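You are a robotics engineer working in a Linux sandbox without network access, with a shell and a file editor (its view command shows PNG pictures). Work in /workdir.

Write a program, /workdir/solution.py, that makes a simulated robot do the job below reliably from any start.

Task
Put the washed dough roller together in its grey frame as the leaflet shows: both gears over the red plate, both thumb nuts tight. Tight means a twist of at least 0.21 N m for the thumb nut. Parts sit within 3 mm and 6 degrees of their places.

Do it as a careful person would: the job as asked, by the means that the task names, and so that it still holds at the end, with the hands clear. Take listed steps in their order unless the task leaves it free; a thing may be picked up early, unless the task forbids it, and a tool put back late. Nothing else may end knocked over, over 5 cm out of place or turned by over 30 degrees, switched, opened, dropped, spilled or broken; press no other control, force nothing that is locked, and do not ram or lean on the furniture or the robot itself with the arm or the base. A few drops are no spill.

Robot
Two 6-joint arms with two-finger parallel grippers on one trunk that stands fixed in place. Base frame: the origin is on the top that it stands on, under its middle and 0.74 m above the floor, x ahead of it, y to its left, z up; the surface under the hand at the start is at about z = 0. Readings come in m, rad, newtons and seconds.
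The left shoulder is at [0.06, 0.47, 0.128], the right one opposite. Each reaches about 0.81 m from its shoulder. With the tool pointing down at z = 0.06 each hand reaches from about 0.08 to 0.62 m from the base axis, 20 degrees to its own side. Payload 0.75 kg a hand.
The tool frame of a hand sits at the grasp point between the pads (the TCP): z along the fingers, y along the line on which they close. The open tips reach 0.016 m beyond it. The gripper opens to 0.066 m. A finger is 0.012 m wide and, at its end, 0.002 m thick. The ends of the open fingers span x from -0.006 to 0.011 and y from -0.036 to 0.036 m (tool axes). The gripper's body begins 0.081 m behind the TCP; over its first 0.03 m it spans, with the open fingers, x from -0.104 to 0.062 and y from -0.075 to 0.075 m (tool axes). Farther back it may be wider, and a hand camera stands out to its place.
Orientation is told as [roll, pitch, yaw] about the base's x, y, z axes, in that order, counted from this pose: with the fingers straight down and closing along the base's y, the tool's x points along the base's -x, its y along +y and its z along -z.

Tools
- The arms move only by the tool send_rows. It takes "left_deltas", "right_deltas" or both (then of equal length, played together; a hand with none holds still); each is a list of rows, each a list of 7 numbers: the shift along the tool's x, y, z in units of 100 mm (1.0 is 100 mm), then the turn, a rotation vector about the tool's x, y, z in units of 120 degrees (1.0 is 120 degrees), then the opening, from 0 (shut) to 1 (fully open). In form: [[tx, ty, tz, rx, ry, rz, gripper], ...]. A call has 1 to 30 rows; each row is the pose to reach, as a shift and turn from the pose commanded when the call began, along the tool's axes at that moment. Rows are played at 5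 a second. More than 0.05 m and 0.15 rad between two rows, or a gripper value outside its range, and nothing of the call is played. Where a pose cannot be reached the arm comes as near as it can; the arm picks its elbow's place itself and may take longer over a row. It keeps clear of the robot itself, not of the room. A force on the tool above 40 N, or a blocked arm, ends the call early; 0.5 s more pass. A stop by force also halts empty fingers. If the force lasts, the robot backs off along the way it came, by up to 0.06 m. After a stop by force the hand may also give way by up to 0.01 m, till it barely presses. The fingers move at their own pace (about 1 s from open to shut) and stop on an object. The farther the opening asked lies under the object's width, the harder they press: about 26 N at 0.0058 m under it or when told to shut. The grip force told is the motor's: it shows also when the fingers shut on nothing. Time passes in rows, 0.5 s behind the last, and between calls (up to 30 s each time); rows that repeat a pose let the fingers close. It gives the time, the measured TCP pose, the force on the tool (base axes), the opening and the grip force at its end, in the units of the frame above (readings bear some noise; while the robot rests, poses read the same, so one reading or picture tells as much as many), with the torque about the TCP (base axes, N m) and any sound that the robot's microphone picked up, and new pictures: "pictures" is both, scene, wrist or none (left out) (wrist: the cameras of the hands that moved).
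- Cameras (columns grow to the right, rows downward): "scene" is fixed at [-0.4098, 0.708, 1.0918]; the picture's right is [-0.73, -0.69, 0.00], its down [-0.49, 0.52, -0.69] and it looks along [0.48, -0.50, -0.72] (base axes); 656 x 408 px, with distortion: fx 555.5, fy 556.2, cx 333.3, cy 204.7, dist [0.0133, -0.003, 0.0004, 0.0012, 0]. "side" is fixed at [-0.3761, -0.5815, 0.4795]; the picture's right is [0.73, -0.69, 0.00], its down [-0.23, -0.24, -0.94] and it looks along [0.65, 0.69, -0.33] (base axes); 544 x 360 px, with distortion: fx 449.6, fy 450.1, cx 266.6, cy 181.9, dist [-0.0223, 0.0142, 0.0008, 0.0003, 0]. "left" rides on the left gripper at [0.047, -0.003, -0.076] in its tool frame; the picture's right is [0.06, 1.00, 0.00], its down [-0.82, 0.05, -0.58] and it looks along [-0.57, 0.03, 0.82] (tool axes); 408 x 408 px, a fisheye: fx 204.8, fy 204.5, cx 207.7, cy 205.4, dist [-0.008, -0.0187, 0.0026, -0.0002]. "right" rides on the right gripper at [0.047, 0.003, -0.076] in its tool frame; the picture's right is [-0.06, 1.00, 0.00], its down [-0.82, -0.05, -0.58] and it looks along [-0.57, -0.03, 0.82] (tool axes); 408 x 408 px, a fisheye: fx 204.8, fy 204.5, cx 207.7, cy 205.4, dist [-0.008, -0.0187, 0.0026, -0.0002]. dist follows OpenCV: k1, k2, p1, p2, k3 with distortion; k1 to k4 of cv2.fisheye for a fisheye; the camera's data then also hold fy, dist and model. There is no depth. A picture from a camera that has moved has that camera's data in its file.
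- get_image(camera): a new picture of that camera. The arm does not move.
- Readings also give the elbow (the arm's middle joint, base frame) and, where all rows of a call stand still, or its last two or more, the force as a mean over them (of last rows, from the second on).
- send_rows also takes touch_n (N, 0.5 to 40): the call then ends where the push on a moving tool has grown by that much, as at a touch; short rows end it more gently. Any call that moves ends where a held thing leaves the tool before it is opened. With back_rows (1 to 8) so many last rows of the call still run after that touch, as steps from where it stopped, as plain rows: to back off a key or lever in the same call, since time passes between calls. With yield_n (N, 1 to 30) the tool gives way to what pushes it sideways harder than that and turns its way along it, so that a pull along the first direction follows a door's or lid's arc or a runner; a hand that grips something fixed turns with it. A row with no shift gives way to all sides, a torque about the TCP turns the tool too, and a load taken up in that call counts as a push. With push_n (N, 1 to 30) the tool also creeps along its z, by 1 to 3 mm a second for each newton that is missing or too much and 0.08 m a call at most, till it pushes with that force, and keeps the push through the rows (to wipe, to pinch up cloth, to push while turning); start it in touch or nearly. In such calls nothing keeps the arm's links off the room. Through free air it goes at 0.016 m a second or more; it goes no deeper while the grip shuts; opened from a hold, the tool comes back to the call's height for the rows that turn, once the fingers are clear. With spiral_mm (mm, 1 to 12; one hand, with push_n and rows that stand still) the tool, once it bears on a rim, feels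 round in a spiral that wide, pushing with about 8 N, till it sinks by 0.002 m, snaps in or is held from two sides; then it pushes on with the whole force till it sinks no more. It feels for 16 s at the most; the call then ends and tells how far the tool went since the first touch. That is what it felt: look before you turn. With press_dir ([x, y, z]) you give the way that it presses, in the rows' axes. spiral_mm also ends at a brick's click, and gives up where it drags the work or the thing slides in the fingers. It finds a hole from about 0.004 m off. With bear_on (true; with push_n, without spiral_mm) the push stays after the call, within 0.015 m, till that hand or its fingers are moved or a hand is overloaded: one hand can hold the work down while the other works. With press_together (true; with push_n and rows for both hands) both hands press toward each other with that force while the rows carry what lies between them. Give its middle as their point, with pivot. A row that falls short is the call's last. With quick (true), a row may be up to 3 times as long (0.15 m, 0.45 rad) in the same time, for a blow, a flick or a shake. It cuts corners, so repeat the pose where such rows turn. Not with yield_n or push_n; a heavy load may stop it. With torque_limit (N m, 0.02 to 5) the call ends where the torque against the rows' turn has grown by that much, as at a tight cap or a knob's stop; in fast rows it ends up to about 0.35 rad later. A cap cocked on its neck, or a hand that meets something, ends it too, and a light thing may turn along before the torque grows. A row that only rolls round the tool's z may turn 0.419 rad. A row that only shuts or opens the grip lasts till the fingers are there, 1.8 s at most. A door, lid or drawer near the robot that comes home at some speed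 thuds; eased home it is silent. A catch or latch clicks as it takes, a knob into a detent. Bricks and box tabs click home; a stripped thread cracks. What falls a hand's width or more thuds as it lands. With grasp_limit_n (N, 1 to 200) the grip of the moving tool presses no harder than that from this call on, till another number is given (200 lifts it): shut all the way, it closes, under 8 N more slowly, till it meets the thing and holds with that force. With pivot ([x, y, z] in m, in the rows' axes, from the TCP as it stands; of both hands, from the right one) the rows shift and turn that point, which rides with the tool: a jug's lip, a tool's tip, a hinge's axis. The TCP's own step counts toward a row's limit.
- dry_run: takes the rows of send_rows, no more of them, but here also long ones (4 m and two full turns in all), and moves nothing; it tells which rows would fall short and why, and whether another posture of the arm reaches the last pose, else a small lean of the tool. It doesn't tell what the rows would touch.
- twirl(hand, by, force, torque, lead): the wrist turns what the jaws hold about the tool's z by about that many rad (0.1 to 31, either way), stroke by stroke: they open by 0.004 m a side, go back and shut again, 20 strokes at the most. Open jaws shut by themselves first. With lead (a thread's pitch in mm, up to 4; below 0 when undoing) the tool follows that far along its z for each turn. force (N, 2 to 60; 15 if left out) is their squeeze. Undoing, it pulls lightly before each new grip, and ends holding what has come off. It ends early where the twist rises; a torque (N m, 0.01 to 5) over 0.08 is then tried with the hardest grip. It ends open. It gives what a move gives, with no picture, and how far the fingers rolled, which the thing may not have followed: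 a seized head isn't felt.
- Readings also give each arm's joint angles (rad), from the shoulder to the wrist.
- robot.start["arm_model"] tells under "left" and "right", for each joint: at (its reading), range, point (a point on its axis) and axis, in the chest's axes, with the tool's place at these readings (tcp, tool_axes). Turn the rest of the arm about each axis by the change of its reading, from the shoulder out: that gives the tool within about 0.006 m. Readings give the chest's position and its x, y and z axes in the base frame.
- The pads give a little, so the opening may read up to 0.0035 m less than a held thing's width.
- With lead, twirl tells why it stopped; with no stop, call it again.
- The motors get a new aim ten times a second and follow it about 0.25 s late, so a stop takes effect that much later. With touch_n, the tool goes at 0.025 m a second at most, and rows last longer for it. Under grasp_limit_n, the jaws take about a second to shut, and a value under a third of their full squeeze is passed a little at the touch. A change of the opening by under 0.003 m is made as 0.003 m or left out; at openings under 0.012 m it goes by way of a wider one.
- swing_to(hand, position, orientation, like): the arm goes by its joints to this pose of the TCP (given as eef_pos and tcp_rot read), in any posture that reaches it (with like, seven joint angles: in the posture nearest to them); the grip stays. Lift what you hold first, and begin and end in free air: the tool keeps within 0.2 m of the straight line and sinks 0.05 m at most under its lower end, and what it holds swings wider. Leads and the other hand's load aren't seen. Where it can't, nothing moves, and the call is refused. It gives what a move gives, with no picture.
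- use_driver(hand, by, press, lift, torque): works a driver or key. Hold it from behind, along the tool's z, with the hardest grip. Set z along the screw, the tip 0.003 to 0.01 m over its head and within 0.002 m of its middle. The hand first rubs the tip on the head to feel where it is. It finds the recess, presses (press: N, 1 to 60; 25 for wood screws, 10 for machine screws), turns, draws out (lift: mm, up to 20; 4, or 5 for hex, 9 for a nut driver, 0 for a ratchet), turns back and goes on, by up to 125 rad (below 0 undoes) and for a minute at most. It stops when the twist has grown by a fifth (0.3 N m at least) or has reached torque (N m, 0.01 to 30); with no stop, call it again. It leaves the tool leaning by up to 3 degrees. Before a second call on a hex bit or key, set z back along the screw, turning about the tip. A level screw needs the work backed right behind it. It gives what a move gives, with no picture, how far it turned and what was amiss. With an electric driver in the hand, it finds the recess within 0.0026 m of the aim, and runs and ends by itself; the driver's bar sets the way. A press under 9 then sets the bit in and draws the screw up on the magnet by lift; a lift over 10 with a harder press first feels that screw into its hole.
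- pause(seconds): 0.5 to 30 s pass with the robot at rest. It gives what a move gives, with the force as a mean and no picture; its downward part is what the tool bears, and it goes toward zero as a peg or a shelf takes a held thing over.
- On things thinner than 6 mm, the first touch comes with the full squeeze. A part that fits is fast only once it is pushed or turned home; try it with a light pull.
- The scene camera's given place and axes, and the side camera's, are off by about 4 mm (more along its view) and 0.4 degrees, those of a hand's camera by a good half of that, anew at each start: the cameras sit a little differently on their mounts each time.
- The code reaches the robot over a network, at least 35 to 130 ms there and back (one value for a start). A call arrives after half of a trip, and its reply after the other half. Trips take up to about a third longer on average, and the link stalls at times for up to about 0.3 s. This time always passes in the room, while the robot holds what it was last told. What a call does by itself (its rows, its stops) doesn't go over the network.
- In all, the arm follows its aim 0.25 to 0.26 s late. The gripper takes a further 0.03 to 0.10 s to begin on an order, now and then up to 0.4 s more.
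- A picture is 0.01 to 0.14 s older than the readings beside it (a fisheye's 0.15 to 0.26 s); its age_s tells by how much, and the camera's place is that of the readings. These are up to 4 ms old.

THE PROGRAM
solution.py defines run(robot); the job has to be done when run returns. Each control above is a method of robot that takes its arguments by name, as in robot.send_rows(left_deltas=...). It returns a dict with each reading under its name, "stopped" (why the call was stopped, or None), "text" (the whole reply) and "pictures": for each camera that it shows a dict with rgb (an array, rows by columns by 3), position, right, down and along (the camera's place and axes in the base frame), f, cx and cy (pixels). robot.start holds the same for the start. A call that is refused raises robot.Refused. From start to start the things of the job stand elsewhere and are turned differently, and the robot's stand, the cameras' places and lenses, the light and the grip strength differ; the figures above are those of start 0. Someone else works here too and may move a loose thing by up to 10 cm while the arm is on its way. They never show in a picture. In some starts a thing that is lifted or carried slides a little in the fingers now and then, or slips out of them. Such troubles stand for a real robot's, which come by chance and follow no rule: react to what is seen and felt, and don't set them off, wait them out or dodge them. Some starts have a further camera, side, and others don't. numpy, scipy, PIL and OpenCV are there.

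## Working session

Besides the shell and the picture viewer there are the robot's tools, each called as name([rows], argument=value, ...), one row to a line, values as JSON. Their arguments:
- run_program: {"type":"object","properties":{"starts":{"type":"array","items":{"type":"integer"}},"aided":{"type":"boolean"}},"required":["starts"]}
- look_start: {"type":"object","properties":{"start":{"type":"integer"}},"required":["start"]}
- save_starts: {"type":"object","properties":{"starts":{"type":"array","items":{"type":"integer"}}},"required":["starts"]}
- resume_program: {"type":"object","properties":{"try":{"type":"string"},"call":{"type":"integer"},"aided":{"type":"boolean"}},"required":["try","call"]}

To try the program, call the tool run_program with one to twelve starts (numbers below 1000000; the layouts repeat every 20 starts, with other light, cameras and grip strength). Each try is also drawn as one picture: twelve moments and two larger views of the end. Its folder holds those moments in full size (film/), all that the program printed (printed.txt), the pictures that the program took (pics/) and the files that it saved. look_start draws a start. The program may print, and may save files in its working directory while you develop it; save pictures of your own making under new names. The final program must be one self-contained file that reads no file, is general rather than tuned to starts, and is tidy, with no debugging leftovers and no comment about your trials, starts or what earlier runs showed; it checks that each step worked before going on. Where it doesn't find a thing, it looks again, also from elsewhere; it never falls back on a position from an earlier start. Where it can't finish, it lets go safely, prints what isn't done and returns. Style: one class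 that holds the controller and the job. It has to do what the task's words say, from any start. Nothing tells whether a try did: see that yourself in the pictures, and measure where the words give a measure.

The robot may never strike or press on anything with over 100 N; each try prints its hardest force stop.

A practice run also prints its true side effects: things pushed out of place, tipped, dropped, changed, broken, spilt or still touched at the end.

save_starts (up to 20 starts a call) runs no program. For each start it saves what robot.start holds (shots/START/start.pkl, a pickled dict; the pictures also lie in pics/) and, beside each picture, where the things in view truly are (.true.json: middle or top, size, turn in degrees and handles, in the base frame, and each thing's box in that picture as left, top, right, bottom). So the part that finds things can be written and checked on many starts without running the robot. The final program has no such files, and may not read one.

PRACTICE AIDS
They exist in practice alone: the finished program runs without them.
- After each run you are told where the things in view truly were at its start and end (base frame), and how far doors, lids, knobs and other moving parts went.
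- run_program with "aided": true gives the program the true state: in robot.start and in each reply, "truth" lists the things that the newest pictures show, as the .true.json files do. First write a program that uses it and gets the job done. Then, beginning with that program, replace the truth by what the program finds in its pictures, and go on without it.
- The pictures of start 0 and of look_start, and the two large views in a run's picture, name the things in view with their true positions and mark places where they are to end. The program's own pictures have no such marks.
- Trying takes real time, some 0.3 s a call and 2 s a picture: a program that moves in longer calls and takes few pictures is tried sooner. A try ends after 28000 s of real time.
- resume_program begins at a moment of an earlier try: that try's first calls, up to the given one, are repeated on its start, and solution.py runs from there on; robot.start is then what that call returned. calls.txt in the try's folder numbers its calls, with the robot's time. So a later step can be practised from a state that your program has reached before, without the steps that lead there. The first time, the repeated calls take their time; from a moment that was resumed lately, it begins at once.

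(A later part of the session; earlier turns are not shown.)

View /workdir/v/a.png

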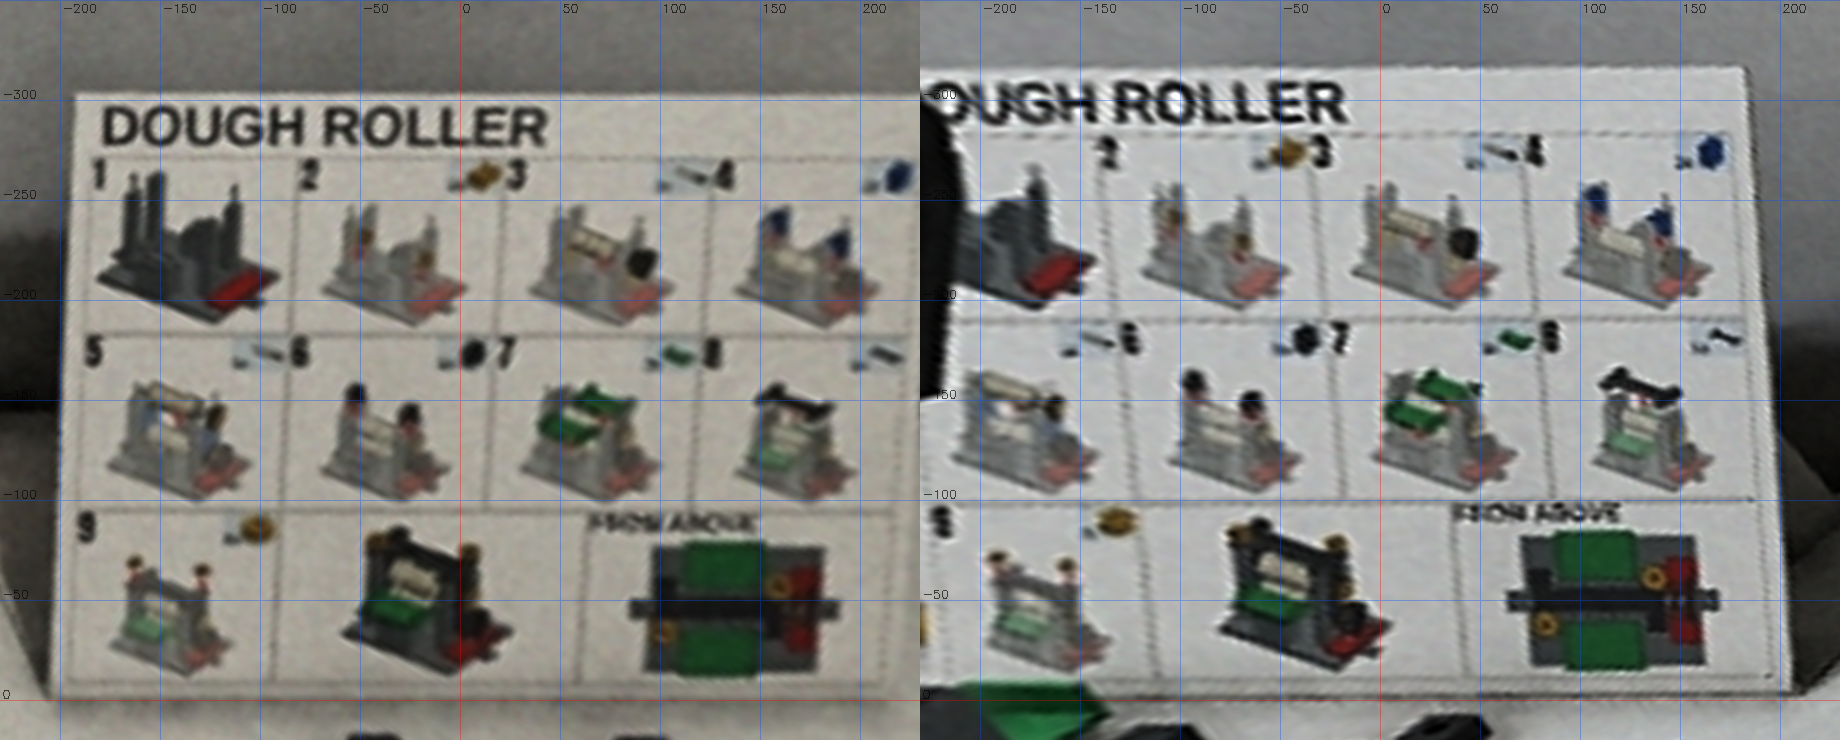

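```bash
cd /workdir; ls; ls src dev; cat src/a_geometry.py
```

```text
dev
pics
runs
shots
solution.py
src
start0
up.py
v
dev:
__pycache__
ba.py
cal0.py
e1.py
e2.py
e3.py
e4.py
explib.py
fr3.pkl
fr3b.pkl
frames.pkl
geo.py
kin.py
logs.py
models.py
parts0.pkl
plot.py
shape.py
t1.py
t10.py
t11.py
t12.py
t13.py
t2.py
t3.py
t4.py
t5.py
t6.py
t7.py
t8.py
t9.py

src:
a_geometry.py
c_vision.py
"""Puts the dough roller together as its leaflet shows.

Things are found by their colour and measured by laying their edge models over the pictures.
The fixed frame serves as the gauge that calibrates both arms. Every part is measured in the
hand before it is set in, and again in its place after it has been let go.
Poses are 4 x 4 matrices in the base frame; model sizes are written in millimetres.
"""
import itertools
from types import SimpleNamespace as Bunch

import cv2
import numpy as np
from scipy.spatial import ConvexHull
from scipy.spatial.transform import Rotation

cv2.setNumThreads(1)

MM, DEG = 1e-3, np.pi / 180
X, Y, Z = np.eye(3)
TOOL_DOWN = np.diag([-1.0, 1.0, -1.0, 1.0])


# ---------------------------------------------------------------- poses

def rigid(position=(0, 0, 0), rotvec=(0, 0, 0)):
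    pose = np.eye(4)
    pose[:3, :3] = cv2.Rodrigues(np.array(rotvec, float))[0]
    pose[:3, 3] = position
    return pose


def turn(axis, angle):
    return rigid(rotvec=np.multiply(axis, angle))


def from_axes(axes, position):
    u, _, v = np.linalg.svd(np.transpose(axes))
    pose = rigid(position)
    pose[:3, :3] = u @ v
    return pose


def inverse(pose):
    back = np.eye(4)
    back[:3, :3] = pose[:3, :3].T
    back[:3, 3] = -pose[:3, 3] @ pose[:3, :3]
    return back


def apply(pose, points):
    return points @ pose[:3, :3].T + pose[:3, 3]


def twist(pose):
    """Shift and rotation vector of a pose."""
    return np.r_[pose[:3, 3], Rotation.from_matrix(pose[:3, :3]).as_rotvec()]


def about(centre, motion):
    """The motion, given in the axes of the pose `centre`, as a motion in the base frame."""
    return centre @ motion @ inverse(centre)


def raised(pose, height):
    return rigid(Z * height) @ pose


def norm(vectors):
    return np.sqrt(np.sum(np.square(vectors), -1))


def unit(vectors):
    return vectors / (norm(vectors)[..., None] + 1e-12)


def angle_of(pose):
    return np.arccos(np.clip((np.trace(pose[:3, :3]) - 1) / 2, -1, 1))


# ---------------------------------------------------------------- arm kinematics
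# Joints: waist, shoulder, elbow, forearm roll, wrist pitch, wrist roll.

def chain(arm, q):
    """Tool pose, and a point on each joint's axis with that axis."""
    waist = turn(Z, q[0])
    fore = waist @ turn(Y, q[1] + q[2])
    wrist = fore @ turn(Z, q[3])
    tool = wrist @ turn(Y, q[4]) @ turn(Z, q[5])
    lean = q[1] + arm.crank
    elbow = arm.shoulder + arm.lengths[0] * (np.sin(lean) * waist[:3, 0] + np.cos(lean) * Z)
    centre = elbow + arm.lengths[1] * fore[:3, 2]
    tool[:3, 3] = centre + arm.lengths[2] * tool[:3, 2]
    points = np.array([arm.shoulder, arm.shoulder, elbow, centre, centre, centre])
    axes = np.array([Z, waist[:3, 1], waist[:3, 1], fore[:3, 2], wrist[:3, 1], tool[:3, 2]])
    return tool, points, axes


def forward(arm, q):
    return chain(arm, q)[0]


def jacobian(arm, q, point):
    _, points, axes = chain(arm, q)
    return np.vstack([np.cross(axes, point - points).T, axes.T])


def wrist_offset(arm, tool):
    return tool[:3, 3] - arm.lengths[2] * tool[:3, 2] - arm.shoulder


def solve_joints(arm, tool, roll_near=0.0):
    """Elbow-up joints for a tool pose; a pose out of reach gives a straight elbow."""
    upper, fore, _ = arm.lengths
    reach = wrist_offset(arm, tool)
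    bend = np.arccos(np.clip((reach @ reach - upper ** 2 - fore ** 2) / (2 * upper * fore), -1, 1))
    waist = np.arctan2(reach[1], reach[0])
    lean = (np.arctan2(norm(reach[:2]), reach[2])
            - np.arctan2(fore * np.sin(bend), upper + fore * np.cos(bend)))
    rest = (turn(Z, waist) @ turn(Y, lean + bend))[:3, :3].T @ tool[:3, :3]
    roll = np.arctan2(rest[2, 1], -rest[2, 0])
    roll += 2 * np.pi * np.round((roll_near - roll) / (2 * np.pi))
    return np.array([waist, lean - arm.crank, bend + arm.crank, np.arctan2(rest[1, 2], rest[0, 2]),
                     np.arccos(np.clip(rest[2, 2], -1, 1)), roll])


def gravity_load(arm, q):
    """Relative moment of the arm's own weight about each joint."""
    tool, points, axes = chain(arm, q)
    load = np.zeros(6)
    hand = tool[:3, 3] - 0.1 * tool[:3, 2]
    for place, mass, joints in ((points[2], 0.5, 2), (points[4], 0.5, 4), (hand, 1.0, 6)):
        lever = place - points[:joints]
        load[:joints] += mass * (axes[:joints, 1] * lever[:, 0] - axes[:joints, 0] * lever[:, 1])
    return load


# ---------------------------------------------------------------- edge models

def box(x0, x1, y0, y1, z0, z1):
    return np.array(list(itertools.product((x0, x1), (y0, y1), (z0, z1))), float)


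def ring(radius, z, x=0.0, y=0.0):
    angles = np.linspace(0, 2 * np.pi, 25)
    return np.c_[x + radius * np.cos(angles), y + radius * np.sin(angles), np.full(25, z)]


def cylinder(radius, z0, z1, x=0.0, y=0.0):
    return np.vstack([ring(radius, z0, x, y)[1:], ring(radius, z1, x, y)[1:]])


def disc(radius, x0, x1):
    """A cylinder along x."""
    return cylinder(radius, x0, x1)[:, [2, 0, 1]]


def solid(pieces):
    """A union of convex pieces, each given by its corners."""
    hulls = [ConvexHull(np.asarray(piece) * MM) for piece in pieces]
    planes = [h.equations[np.unique(np.round(h.equations * 1e5).astype(int), True, axis=0)[1]]
              for h in hulls]
    corners = np.vstack([h.points for h in hulls])
    low, high = corners.min(0), corners.max(0)
    return Bunch(hulls=hulls, planes=np.vstack(planes), corners=corners, centre=(low + high) / 2,
                 radius=norm(high - low) / 2, first=np.cumsum([0] + [len(p) for p in planes[:-1]]))


def inside(shape, points):
    heights = points @ shape.planes[:, :3].T + shape.planes[:, 3]
    return (np.maximum.reduceat(heights, shape.first, axis=1) < 0).any(1)


def hides(shape, eye, points, grow=-0.06 * MM):
    """Which of the sight lines from the eye to the points pass through the shape."""
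    gap = (grow - shape.planes[:, :3] @ eye - shape.planes[:, 3]).astype(np.float32)
    rate = ((points - eye) @ shape.planes[:, :3].T).astype(np.float32)
    rate[np.abs(rate) < 1e-9] = 1e-9
    crossing = gap / rate
    enter = np.maximum.reduceat(np.where(rate < 0, crossing, 0), shape.first, axis=1)
    leave = np.minimum.reduceat(np.where(rate > 0, crossing, 1), shape.first, axis=1)
    return (np.maximum(enter, 0) < np.minimum(leave, 1)).any(1)


def edge_model(pieces, lines=(), step=1.0):
    """A solid with sample points along its creases, its outline edges and any drawn lines."""
    shape = solid(pieces)
    edges = []
    for hull in shape.hulls:
        normal = hull.equations[:, :3]
        for a, neighbours in enumerate(hull.neighbors):
            for k, b in enumerate(neighbours):
                if a < b and normal[a] @ normal[b] < 0.9995:
                    edges.append((*hull.points[np.delete(hull.simplices[a], k)], normal[a], normal[b]))
    for line in lines:
        edges += [(a * MM, b * MM, Z, -Z) for a, b in zip(line[:-1], line[1:])]
    samples = []
    for start, end, left, right in edges:
        count = max(1, round(norm(end - start) / (step * MM)))
        samples += [(start + (end - start) * (k + 0.5) / count, unit(end - start), left, right)
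                    for k in range(count)]
    points, along, left, right = np.transpose(samples, (1, 0, 2))
    across = np.cross(along, left)
    filled = sum(6 * inside(shape, points + 0.05 * MM * (np.cos(a) * left + np.sin(a) * across))
                 for a in (np.arange(60) + 0.37) * 6 * DEG)
    bend = (left * right).sum(1)
    keep = np.where(bend > 0.93, filled <= 190, (np.abs(filled - 180) > 21) & (filled < 345))
    keep = np.flatnonzero(keep | (bend < -0.999))
    keep = keep[np.unique(np.round(points[keep] * 2e4).astype(int), True, axis=0)[1]]
    keep = np.random.default_rng(0).permutation(keep)
    shape.points, shape.along = points[keep], along[keep]
    shape.left, shape.right, shape.smooth = left[keep], right[keep], bend[keep] > 0.93
    return shape


def surface_points(shape, spacing):
    """Points spread over the faces of a solid."""
    found = []
    for hull in shape.hulls:
        for corners in hull.points[hull.simplices]:
            n = int(norm(corners - np.roll(corners, 1, 0)).max() / (0.6 * spacing)) + 1
            i, j = np.triu_indices(n + 1)
            found.append(np.c_[i, j - i, n - j] @ corners / n)
    found = np.vstack(found)
    return found[np.unique(np.floor(found / spacing).astype(int), True, axis=0)[1]]


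def bounds(pieces):
    """Middle and half size of the box round each piece."""
    low, high = (np.array([f(piece, 0) for piece in pieces]) * MM for f in (np.min, np.max))
    return (low + high) / 2, (high - low) / 2


def box_distance(points, boxes):
    """Distance of each point from the nearest box, below zero inside one."""
    middle, half = boxes
    gap = np.abs(points[:, None] - middle) - half
    return (norm(np.maximum(gap, 0)) + np.minimum(gap.max(2), 0)).min(1)
```

```bash
cd /workdir; cat src/c_vision.py
```

```text
# ---------------------------------------------------------------- pictures

def project(view, points):
    """Pixels of points in the base frame."""
    p = (points - view.pose[:3, 3]) @ view.pose[:3, :3]
    k = view.dist
    if view.fisheye:
        off_axis = np.hypot(p[:, 0], p[:, 1]) + 1e-12
        angle = np.arctan2(off_axis, p[:, 2])
        a2 = np.minimum(angle, 1.5) ** 2
        flat = p[:, :2] * (angle * (1 + a2 * (k[0] + a2 * (k[1] + a2 * (k[2] + a2 * k[3]))))
                           / off_axis)[:, None]
    else:
        a, b = np.clip(p[:, :2] / np.maximum(p[:, 2:], 1e-3), -1.5, 1.5).T
        r2 = a * a + b * b
        gain = 1 + r2 * (k[0] + r2 * (k[1] + r2 * k[4]))
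        flat = np.c_[a * gain + 2 * k[2] * a * b + k[3] * (r2 + 2 * a * a),
                     b * gain + 2 * k[3] * a * b + k[2] * (r2 + 2 * b * b)]
    return flat * view.focal + view.centre


def sight_line(view, pixel):
    """Direction in the base frame in which a pixel looks."""
    undistort = cv2.fisheye.undistortPoints if view.fisheye else cv2.undistortPoints
    flat = ((np.asarray(pixel, float) - view.centre) / view.focal).reshape(1, 1, 2)
    return view.pose[:3, :3] @ unit(np.r_[undistort(flat, np.eye(3), view.dist).ravel(), 1])


def at_height(view, pixel, height):
    line = sight_line(view, pixel)
    return view.pose[:3, 3] + line * (height - view.pose[2, 3]) / min(line[2], -1e-3)


def make_view(picture):
    """A picture with its lens, its place and its colour gradients."""
    rgb = np.asarray(picture['rgb'], np.float32)[..., :3]
    smooth = cv2.GaussianBlur(rgb, (0, 0), 0.5)
    view = Bunch(
        rgb=smooth, fisheye=picture.get('model') == 'fisheye',
        focal=np.array([picture['f'], picture.get('fy', picture['f'])]),
        centre=np.array([picture['cx'], picture['cy']]),
        dist=np.array(picture.get('dist', [0.0] * 5), float),
        pose=from_axes([picture[axis] for axis in ('right', 'down', 'along')], picture['position']),
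        dx=cv2.Scharr(smooth, -1, 1, 0) / 32, dy=cv2.Scharr(smooth, -1, 0, 1) / 32,
        light=cv2.GaussianBlur(rgb.mean(2), (0, 0), 3) + 25, edges={}, colours=None, fingers=[])
    view.usable = np.zeros(rgb.shape[:2], bool)
    view.usable[3:-3, 3:-3] = True
    if view.fisheye:
        rows, columns = np.indices(rgb.shape[:2])
        view.usable &= np.hypot(columns - view.centre[0], rows - view.centre[1]) < 1.035 * view.focal[0]
    return view


def lookup(image, pixels):
    columns = np.clip(np.rint(pixels[..., 0]).astype(int), 0, image.shape[1] - 1)
    rows = np.clip(np.rint(pixels[..., 1]).astype(int), 0, image.shape[0] - 1)
    return image[rows, columns]


def in_sight(view, points, hiders=()):
    """Which points lie in the picture, with neither the fingers nor the (shape, pose) hiders before them."""
    seen = lookup(view.usable, project(view, points))
    for group, grow in ((view.fingers, 0.8 * MM), (hiders, -0.06 * MM)):
        for shape, pose in group:
            back = inverse(pose)
            eye, local = apply(back, view.pose[:3, 3]), apply(back, points)
            near = seen & (norm(np.cross(unit(local - eye), shape.centre - eye)) < shape.radius + MM)
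            if near.any():
                seen[near] = ~hides(shape, eye, local[near], grow)
    return seen


def visible_edges(view, shape, pose, hiders=(), most=500):
    """Indices of the edge samples that show in the picture, and the share that nothing else hides."""
    eye = apply(inverse(pose), view.pose[:3, 3])
    sight = unit(eye - shape.points)
    left, right = (sight * shape.left).sum(1) > 0, (sight * shape.right).sum(1) > 0
    facing = np.where(shape.smooth, left != right, left | right)
    index = np.flatnonzero(facing & (np.abs((sight * shape.along).sum(1)) < 0.98))[:3 * most]
    index = index[~hides(shape, eye, shape.points[index])]
    seen = in_sight(view, apply(pose, shape.points[index]), hiders)
    return index[seen][:most], seen.sum() / max(1, len(seen))


def edge_pixels(view, points, along):
    """Pixels of edge points and the normals of the edges there."""
    pixels, ahead = np.split(project(view, np.vstack([points, points + 1e-4 * along])), 2)
    tangent = unit(ahead - pixels)
    return pixels, np.c_[-tangent[:, 1], tangent[:, 0]]


def find_edges(view, pixels, normals, spread):
    """Offset of the likeliest picture edge along each normal, and the trust in it (0 to 1)."""
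    reach = np.ceil(2.5 * spread + 1)
    offsets = np.arange(-reach, reach + 0.1, 0.5, dtype=np.float32)
    (u, v), (nu, nv) = (a.astype(np.float32).T[..., None] for a in (pixels, normals))
    dx, dy = (sum(cv2.remap(image, u + nu * offsets - side * nv, v + nv * offsets + side * nu,
                            cv2.INTER_CUBIC) for side in (-0.9, 0.9)) for image in (view.dx, view.dy))
    across = norm(dx * nu[..., None] + dy * nv[..., None])
    lengthwise = norm(dx * nv[..., None] - dy * nu[..., None])
    strength = np.maximum(across - 0.7 * lengthwise, 0) / (0.042 * lookup(view.light, pixels)[:, None])
    before, here, after = strength[:, :-2], strength[:, 1:-1], strength[:, 2:]
    peak = (here > before) & (here >= after)
    place = np.where(peak, offsets[1:-1] + 0.25 * (before - after)
                     / np.minimum(before - 2 * here + after, -1e-9), 0)
    weight = (peak * here ** 2 / (here ** 2 + 1) * (1 + 0.25 * np.log1p(here))
              * np.exp(-0.5 * (place / spread) ** 2))
    best = np.arange(len(pixels)), weight.argmax(1)
    return place[best], weight[best] / (weight.sum(1) + 0.25)


def fit_points(view, edges_at, centre, slack, spreads):
    """The motion that lays edges on the picture's edges.

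    edges_at(motion) gives the points and directions of the unmoved edges to use. The motion is a
    shift and turn in the axes of the pose `centre`, held back by the six standard deviations `slack`.
    """
    step, result = np.zeros(6), Bunch(motion=np.eye(4), quality=0.0, information=np.zeros((6, 6)))
    stiffness, axes = np.diag(1 / np.square(slack)), centre[:3, :3]
    for count, spread in enumerate(spreads):
        if count % 3 == 0:
            points, along = edges_at(result.motion)
            if len(points) < 15:
                result.quality = 0.0
                break
        moved = apply(result.motion, points)
        pixels, normals = edge_pixels(view, moved, along @ result.motion[:3, :3].T)
        offset, trust = find_edges(view, pixels, normals, spread)
        nudged = project(view, (moved + 1e-5 * axes.T[:, None]).reshape(-1, 3)).reshape(3, -1, 2)
        slope = ((nudged - pixels) * normals).sum(2).T / 1e-5
        slope = np.c_[slope, np.cross((moved - centre[:3, 3]) @ axes - step[:3], slope)]
        weighted = slope.T * trust * min(0.5, 150 / len(points)) / spread ** 2
        result.information = weighted @ slope
        step += np.linalg.solve(result.information + stiffness, weighted @ offset - stiffness @ step)
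        result.motion, result.quality = about(centre, rigid(step[:3], step[3:])), trust.mean()
    return result


def fit(view, shape, pose, slack, hiders=(), centre=None, spreads=(2.5, 2, 1.5, 1.2, 1, 0.8, 0.8)):
    """The pose near the given one in which the shape best matches the picture."""
    shown = []

    def edges_at(motion):
        index, share = visible_edges(view, shape, motion @ pose, hiders)
        shown.append(share)
        return apply(pose, shape.points[index]), shape.along[index] @ pose[:3, :3].T

    if centre is None:
        centre = rigid(apply(pose, shape.centre))
    result = fit_points(view, edges_at, centre, slack, spreads)
    result.pose, result.shown, result.centre = result.motion @ pose, shown[-1], centre
    return result


def edge_map(view, blur):
    """How much of an edge of each of eight directions lies at or near each pixel."""
    if blur not in view.edges:
        xx, xy, yy = ((a * b).mean(2) / view.light ** 2
                      for a, b in ((view.dx, view.dx), (view.dx, view.dy), (view.dy, view.dy)))
        layers = []
        for angle in np.arange(8) * np.pi / 8:
            c, s = float(np.cos(angle)), float(np.sin(angle))
            across = np.abs(c * c * xx + 2 * c * s * xy + s * s * yy)
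            strength = np.maximum(np.sqrt(across) - 1.2 * np.sqrt(np.abs(xx + yy - across)), 0)
            strength = cv2.dilate(strength / (strength + 0.04) * view.usable, np.ones((3, 3)))
            layers.append(cv2.GaussianBlur(strength, (0, 0), blur))
        layers = np.stack(layers, 2)
        view.edges[blur] = layers - 0.6 * layers.mean(2, keepdims=True)
    return view.edges[blur]


def rank(view, shape, poses, hiders=(), reach=0, blur=1.2, alike=False):
    """(score, pose, pixel of the shape's middle) for each pose, best first.

    Each outline may slide by `reach` pixels. With `alike`, all poses show the same edges.
    """
    layers = edge_map(view, blur)
    steps = np.arange(-reach, reach + 1, 1 + reach // 5)
    slides = np.stack(np.meshgrid(steps, steps), 2).reshape(-1, 1, 2)
    if alike:
        index = visible_edges(view, shape, poses[len(poses) // 2], hiders, 160)[0]
    ranking = []
    for pose in poses:
        if not alike:
            index = visible_edges(view, shape, pose, hiders, 120)[0]
        if len(index) < 15:
            continue
        pixels, normals = edge_pixels(view, apply(pose, shape.points[index]),
                                      shape.along[index] @ pose[:3, :3].T)
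        layer = np.rint(np.arctan2(normals[:, 1], normals[:, 0]) * 8 / np.pi).astype(int) % 8
        spots = np.clip(np.rint(pixels + slides).astype(int), 0, np.array(layers.shape[1::-1]) - 1)
        scores = layers[spots[..., 1], spots[..., 0], layer].sum(1) / (len(index) + 10)
        middle = project(view, apply(pose, shape.centre)[None])[0] + slides[scores.argmax(), 0]
        ranking.append((scores.max(), pose, middle))
    return sorted(ranking, key=lambda entry: -entry[0])


def slid(view, shape, pose, pixel):
    """The pose, shifted level so that the shape's middle shows at the pixel."""
    middle = apply(pose, shape.centre)
    return rigid(at_height(view, pixel, middle[2]) - middle) @ pose


def silhouette(view, things, grow=0):
    """Mask of the pixels that the (shape, pose) things cover."""
    mask = np.zeros(view.usable.shape, np.uint8)
    for shape, pose in things:
        for hull in shape.hulls:
            pixels = project(view, apply(pose, hull.points))
            cv2.fillConvexPoly(mask, cv2.convexHull(np.rint(pixels * 8).astype(np.int32)), 1, shift=3)
    return cv2.dilate(mask, np.ones((2 * grow + 1,) * 2)) > 0


def colour_masks(view):
    """Pixels of each of the parts' colours, judged against the pale table."""
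    if view.colours is None:
        sample = view.rgb[::4, ::4][view.usable[::4, ::4]]
        white = np.median(sample[sample.sum(1) >= np.median(sample.sum(1))], 0)
        r, g, b = np.moveaxis((cv2.GaussianBlur(view.rgb, (0, 0), 0.6) + 4) / (white + 4), 2, 0)
        masks = {'red': (r > 1.7 * g) & (r > 1.6 * b) & (r > 0.25),
                 'green': (g > 1.3 * r) & (g > 1.12 * b) & (g > 0.12),
                 'blue': (b > 1.45 * r) & (b > 1.2 * g) & (b > 0.15),
                 'brass': (g - b > 0.3 * r) & (r > 0.97 * g) & (g - b > 1.5 * (r - g)) & (r > 0.2)}
        masks['black'] = (r + g + b < 1.62) & ~np.any(list(masks.values()), 0)
        free = view.usable & ~silhouette(view, view.fingers, 2)
        view.colours = {name: mask & free for name, mask in masks.items()}
    return view.colours


def blobs(mask):
    """(area, middle pixel) of the patches in a mask, largest first."""
    mask = cv2.morphologyEx(mask.astype(np.uint8), cv2.MORPH_CLOSE, np.ones((3, 3)))
    mask = cv2.morphologyEx(mask, cv2.MORPH_OPEN, np.ones((3, 3)))
    _, _, stats, middles = cv2.connectedComponentsWithStats(mask)
    return sorted(((area, middle) for area, middle in zip(stats[1:, 4], middles[1:]) if area >= 20),
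                  key=lambda blob: -blob[0])
```

```bash
cd /workdir; cat dev/models.py; cat dev/logs.py; cat dev/explib.py
```

```text
from shape import *
FR=dict(bx0=-85,bx1=115,by=75,bz=8,px=65,pt=8,py0=15.5,py1=36,pz=129,cz=4,cx=2,cy=2,sill=30,sy=27,sr=3.8,sz=156.5,
        dx=26,dy0=37,dy1=69,dz=46,kx=20,ky0=43,ky1=63,kz=58,kc=2,kcz=4,rx0=79,rx1=112,ry=50,rz=14,tw=12.5,tl=22,tz=3)
def frame(p):
    g=type('G',(),p); o=[box(g.bx0,g.bx1,-g.by,g.by,0,g.bz),box(g.rx0,g.rx1,-g.ry,g.ry,g.bz,g.rz),box(g.bx1,g.bx1+g.tl,-g.tw,g.tw,0,g.tz),box(g.bx0-g.tl,g.bx0,-g.tw,g.tw,0,g.tz)]
    for sx in(1,-1):
        x0,x1=g.px-g.pt,g.px+g.pt
        for sy in(1,-1):
            o.append(np.vstack([rect(x0,x1,g.py0,g.py1,g.bz),rect(x0,x1,g.py0,g.py1,g.pz-g.cz),rect(x0+g.cx,x1-g.cx,g.py0+g.cy,g.py1,g.pz)])*[sx,sy,1])
        o.append(box(x0,x1,-g.py0,g.py0,g.bz,g.sill)*[sx,1,1])
        o.append(cyl(g.sr,g.pz,g.sz,g.px*sx,g.sy*sx))
        o.append(box(-g.dx,g.dx,g.dy0,g.dy1,g.bz,g.dz)*[1,sx,1]); o.append(np.vstack([box(-g.kx,g.kx,g.ky0,g.ky1,g.dz,g.kz-g.kcz),rect(-g.kx+g.kc,g.kx-g.kc,g.ky0+g.kc,g.ky1-g.kc,g.kz)])*[1,sx,1])
    return o
def planar(x,y,yaw,z=0): return mk(Rot.from_euler('z',yaw,degrees=True).as_matrix(),[x,y,z])
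def xcyl(r,x0,x1,n=24,r1=None,ph=0.):
    return np.vstack([ring(r,x0,n=n,ph=ph),ring(r if r1 is None else r1,x1,n=n,ph=ph)])[:,[2,0,1]]
RO=dict(R=20,L=50,pitch=16,rt=1,et=3.2,rg=14.2,rc=9,Lc=53.5,rs=6,s0=-80,s1=96,g0=85,g1=95,gr=21,h0=101,h1=113,hr=26.5)
def roller(p,wheel=True):
    g=type('G',(),p); o=[xcyl(g.rs,g.s0,g.h0 if wheel else g.s1,16),xcyl(g.rc,-g.Lc,g.Lc,16),xcyl(g.gr,g.g0,g.g1)]
    for i in range(-2,3): o.append(xcyl(g.R,i*g.pitch-g.rt,i*g.pitch+g.rt))
    o+=[xcyl(g.R,g.L-g.et,g.L),xcyl(g.R,-g.L,-g.L+g.et),xcyl(g.rg,-g.L,g.L)]
    if wheel: o.append(xcyl(g.hr,g.h0,g.h1))
    return o
BL=dict(t=11.5,w=19,b=15,gap=8.5,r=6.3)
def block(p,H,top,bot):
    g=type('G',(),p); H=p.get('H',H); o=[]; a=np.linspace(0,np.pi/2,5)
    ys=g.r*np.cos(a)[::-1]; ds=g.r*np.sin(a)[::-1]
    for s in(1,-1):
        o.append(box(-g.t,g.t,g.r,g.b,0,H)*[1,s,1])
        for sx in(1,-1): o.append(box(g.gap,g.t,g.b,g.w,0,H)*[sx,s,1])
        for i in range(4):
            o.append(np.array([(x,ys[j]*s,z) for x in(-g.t,g.t) for j in(i,i+1) for z in(ds[j]*bot,H-ds[j]*top)]))
    return o
RO.update(R=20.1,L=48.6,pitch=15.33,rt=1.15,et=3.9,rg=14,rc=9.3,Lc=53,rs=6,s0=-83,s1=93,g0=83.2,g1=92.6,gr=21,h0=100.5,h1=110,hr=27.5)
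CH=dict(x=46,y=28,f0=15,f1=18,H=34,wi=43,sx=23.5,sy=13.5)
def chute(p):
    g=type('G',(),p); return [box(-g.x,g.x,-g.y,g.y,g.f0,g.f1),box(g.wi,g.x,-g.y,g.y,g.f1,g.H),box(-g.x,-g.wi,-g.y,g.y,g.f1,g.H),box(-g.sx,g.sx,-g.sy,g.sy,0,g.f0)]
BR=dict(x1=77,x0=53,y=38,m=14,H=12,hx=65,hy=26.5,hr=4.5)
def bridge(p):
    g=type('G',(),p); return [box(g.x0,g.x1,-g.y,g.y,0,g.H),box(-g.x1,-g.x0,-g.y,g.y,0,g.H),box(-g.x0,g.x0,-g.m,g.m,0,g.H)]
def loop(r,z,cx=0,cy=0):
    a=ring(r,z,cx,cy); return np.vstack([a,a[:1]])
def bridge_l(p):
    g=type('G',(),p); return [loop(g.hr,g.H+.02,s*g.hx,s*g.hy) for s in(1,-1)]
NU=dict(R=15,H=16,r=4.5)
def nut(p): return [cyl(p['R'],0,p['H'],n=32)]
def nut_l(p): return [loop(p['r'],p['H']+.02)]
import pickle,glob,cv2,numpy as np
def load(run):
    d=glob.glob(f'/workdir/runs/{run:03d}_*')[0]
    return pickle.load(open(d+'/log.pkl','rb'))
def pics(run):
    out={}; last=None
    for n,k,r in load(run):
        if 'left_eef_pos' in r: last=r
        if n=='get_image':
            p=dict(r['pictures'][k['camera']]); p['read']=last; p['cam']=k['camera']; p['truth']=r.get('truth'); out[k['tag']]=p
    return out
def sheet(ims,fn,cols=3,scale=1,labels=None):
    o=[]
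    for i,im in enumerate(ims):
        im=cv2.resize(im[:,:,::-1],None,fx=scale,fy=scale,interpolation=cv2.INTER_CUBIC).copy()
        if labels: cv2.putText(im,str(labels[i]),(5,22),0,.7,(0,255,255),2)
        o.append(im)
    while len(o)%cols: o.append(o[0]*0)
    cv2.imwrite(fn,np.vstack([np.hstack(o[i:i+cols]) for i in range(0,len(o),cols)]))
def crop(im,x0,y0,x1,y1,s,gamma=1.0):
    c=cv2.resize(im[y0:y1,x0:x1],None,fx=s,fy=s,interpolation=cv2.INTER_LANCZOS4)
    return (255*(c/255.)**gamma).astype(np.uint8)
import numpy as np, pickle, time, os
from scipy.spatial.transform import Rotation as Rot
R0=np.diag([-1.,1,-1])
def rpy2R(r): return Rot.from_euler('xyz',r).as_matrix()@R0
def R2rpy(R): return Rot.from_matrix(R@R0).as_euler('xyz')
def mk(R,p):
    T=np.eye(4);T[:3,:3]=R;T[:3,3]=p;return T
def inv(T): return mk(T[:3,:3].T,-T[:3,:3].T@T[:3,3])
def pose(r,h): return mk(rpy2R(r[h+'_tcp_rot']),r[h+'_eef_pos'])
def P(x,y,z,yaw=0,pitch=0,roll=0):
    return mk(rpy2R(np.radians([roll,pitch,yaw])),[x,y,z])
class Dev:
    def __init__(s,robot):
        s.r=robot; s.log=[('start',{},robot.start)]; s.last=robot.start
        s.cmd={h:pose(robot.start,h) for h in('left','right')}; s.g={'left':1.,'right':1.}
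    def call(s,name,tag='',**k):
        t=time.time()
        try: r=getattr(s.r,name)(**k)
        except s.r.Refused as e:
            print('REFUSED',name,tag,e); return None
        s.log.append((name,dict(k,tag=tag,cmd={h:T.copy() for h,T in s.cmd.items()}),r)); 
        if 'left_eef_pos' in r: s.last=r
        if r.get('stopped'): print('STOP',name,tag,r['stopped'])
        return r
    def swing(s,h,T,tag=''):
        old=s.cmd[h]; s.cmd[h]=T
        r=s.call('swing_to',tag,hand=h,position=T[:3,3].tolist(),orientation=R2rpy(T[:3,:3]).tolist())
        if r is None: s.cmd[h]=old
        return r
    def move(s,h,T,g=None,step=0.03,ang=0.12,hold=0,tag='',**k):
        if g is not None: s.g[h]=g
        D=inv(s.cmd[h])@T; rv=Rot.from_matrix(D[:3,:3]).as_rotvec()
        n=int(max(1,np.ceil(np.linalg.norm(D[:3,3])/step),np.ceil(np.linalg.norm(rv)/ang)))
        n=min(n,30-hold)
        rows=[list(D[:3,3]*10*f)+list(rv*f/np.radians(120))+[s.g[h]] for f in list(np.arange(1,n+1)/n)+[1]*hold]
        old=s.cmd[h]; s.cmd[h]=T
        r=s.call('send_rows',tag,**{h+'_deltas':[[float(v) for v in x] for x in rows]},**k)
        if r is None: s.cmd[h]=old
        return r
    def err(s,h):
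        M=pose(s.last,h); C=s.cmd[h]
        return np.round(np.r_[(M[:3,3]-C[:3,3])*1000,np.degrees(Rot.from_matrix(M[:3,:3]@C[:3,:3].T).as_rotvec())],2)
    def pic(s,c,tag=''): return s.call('get_image',tag,camera=c)
    def save(s):
        pickle.dump([(n,k,dict(r)) for n,k,r in s.log],open('log.pkl','wb'))
```

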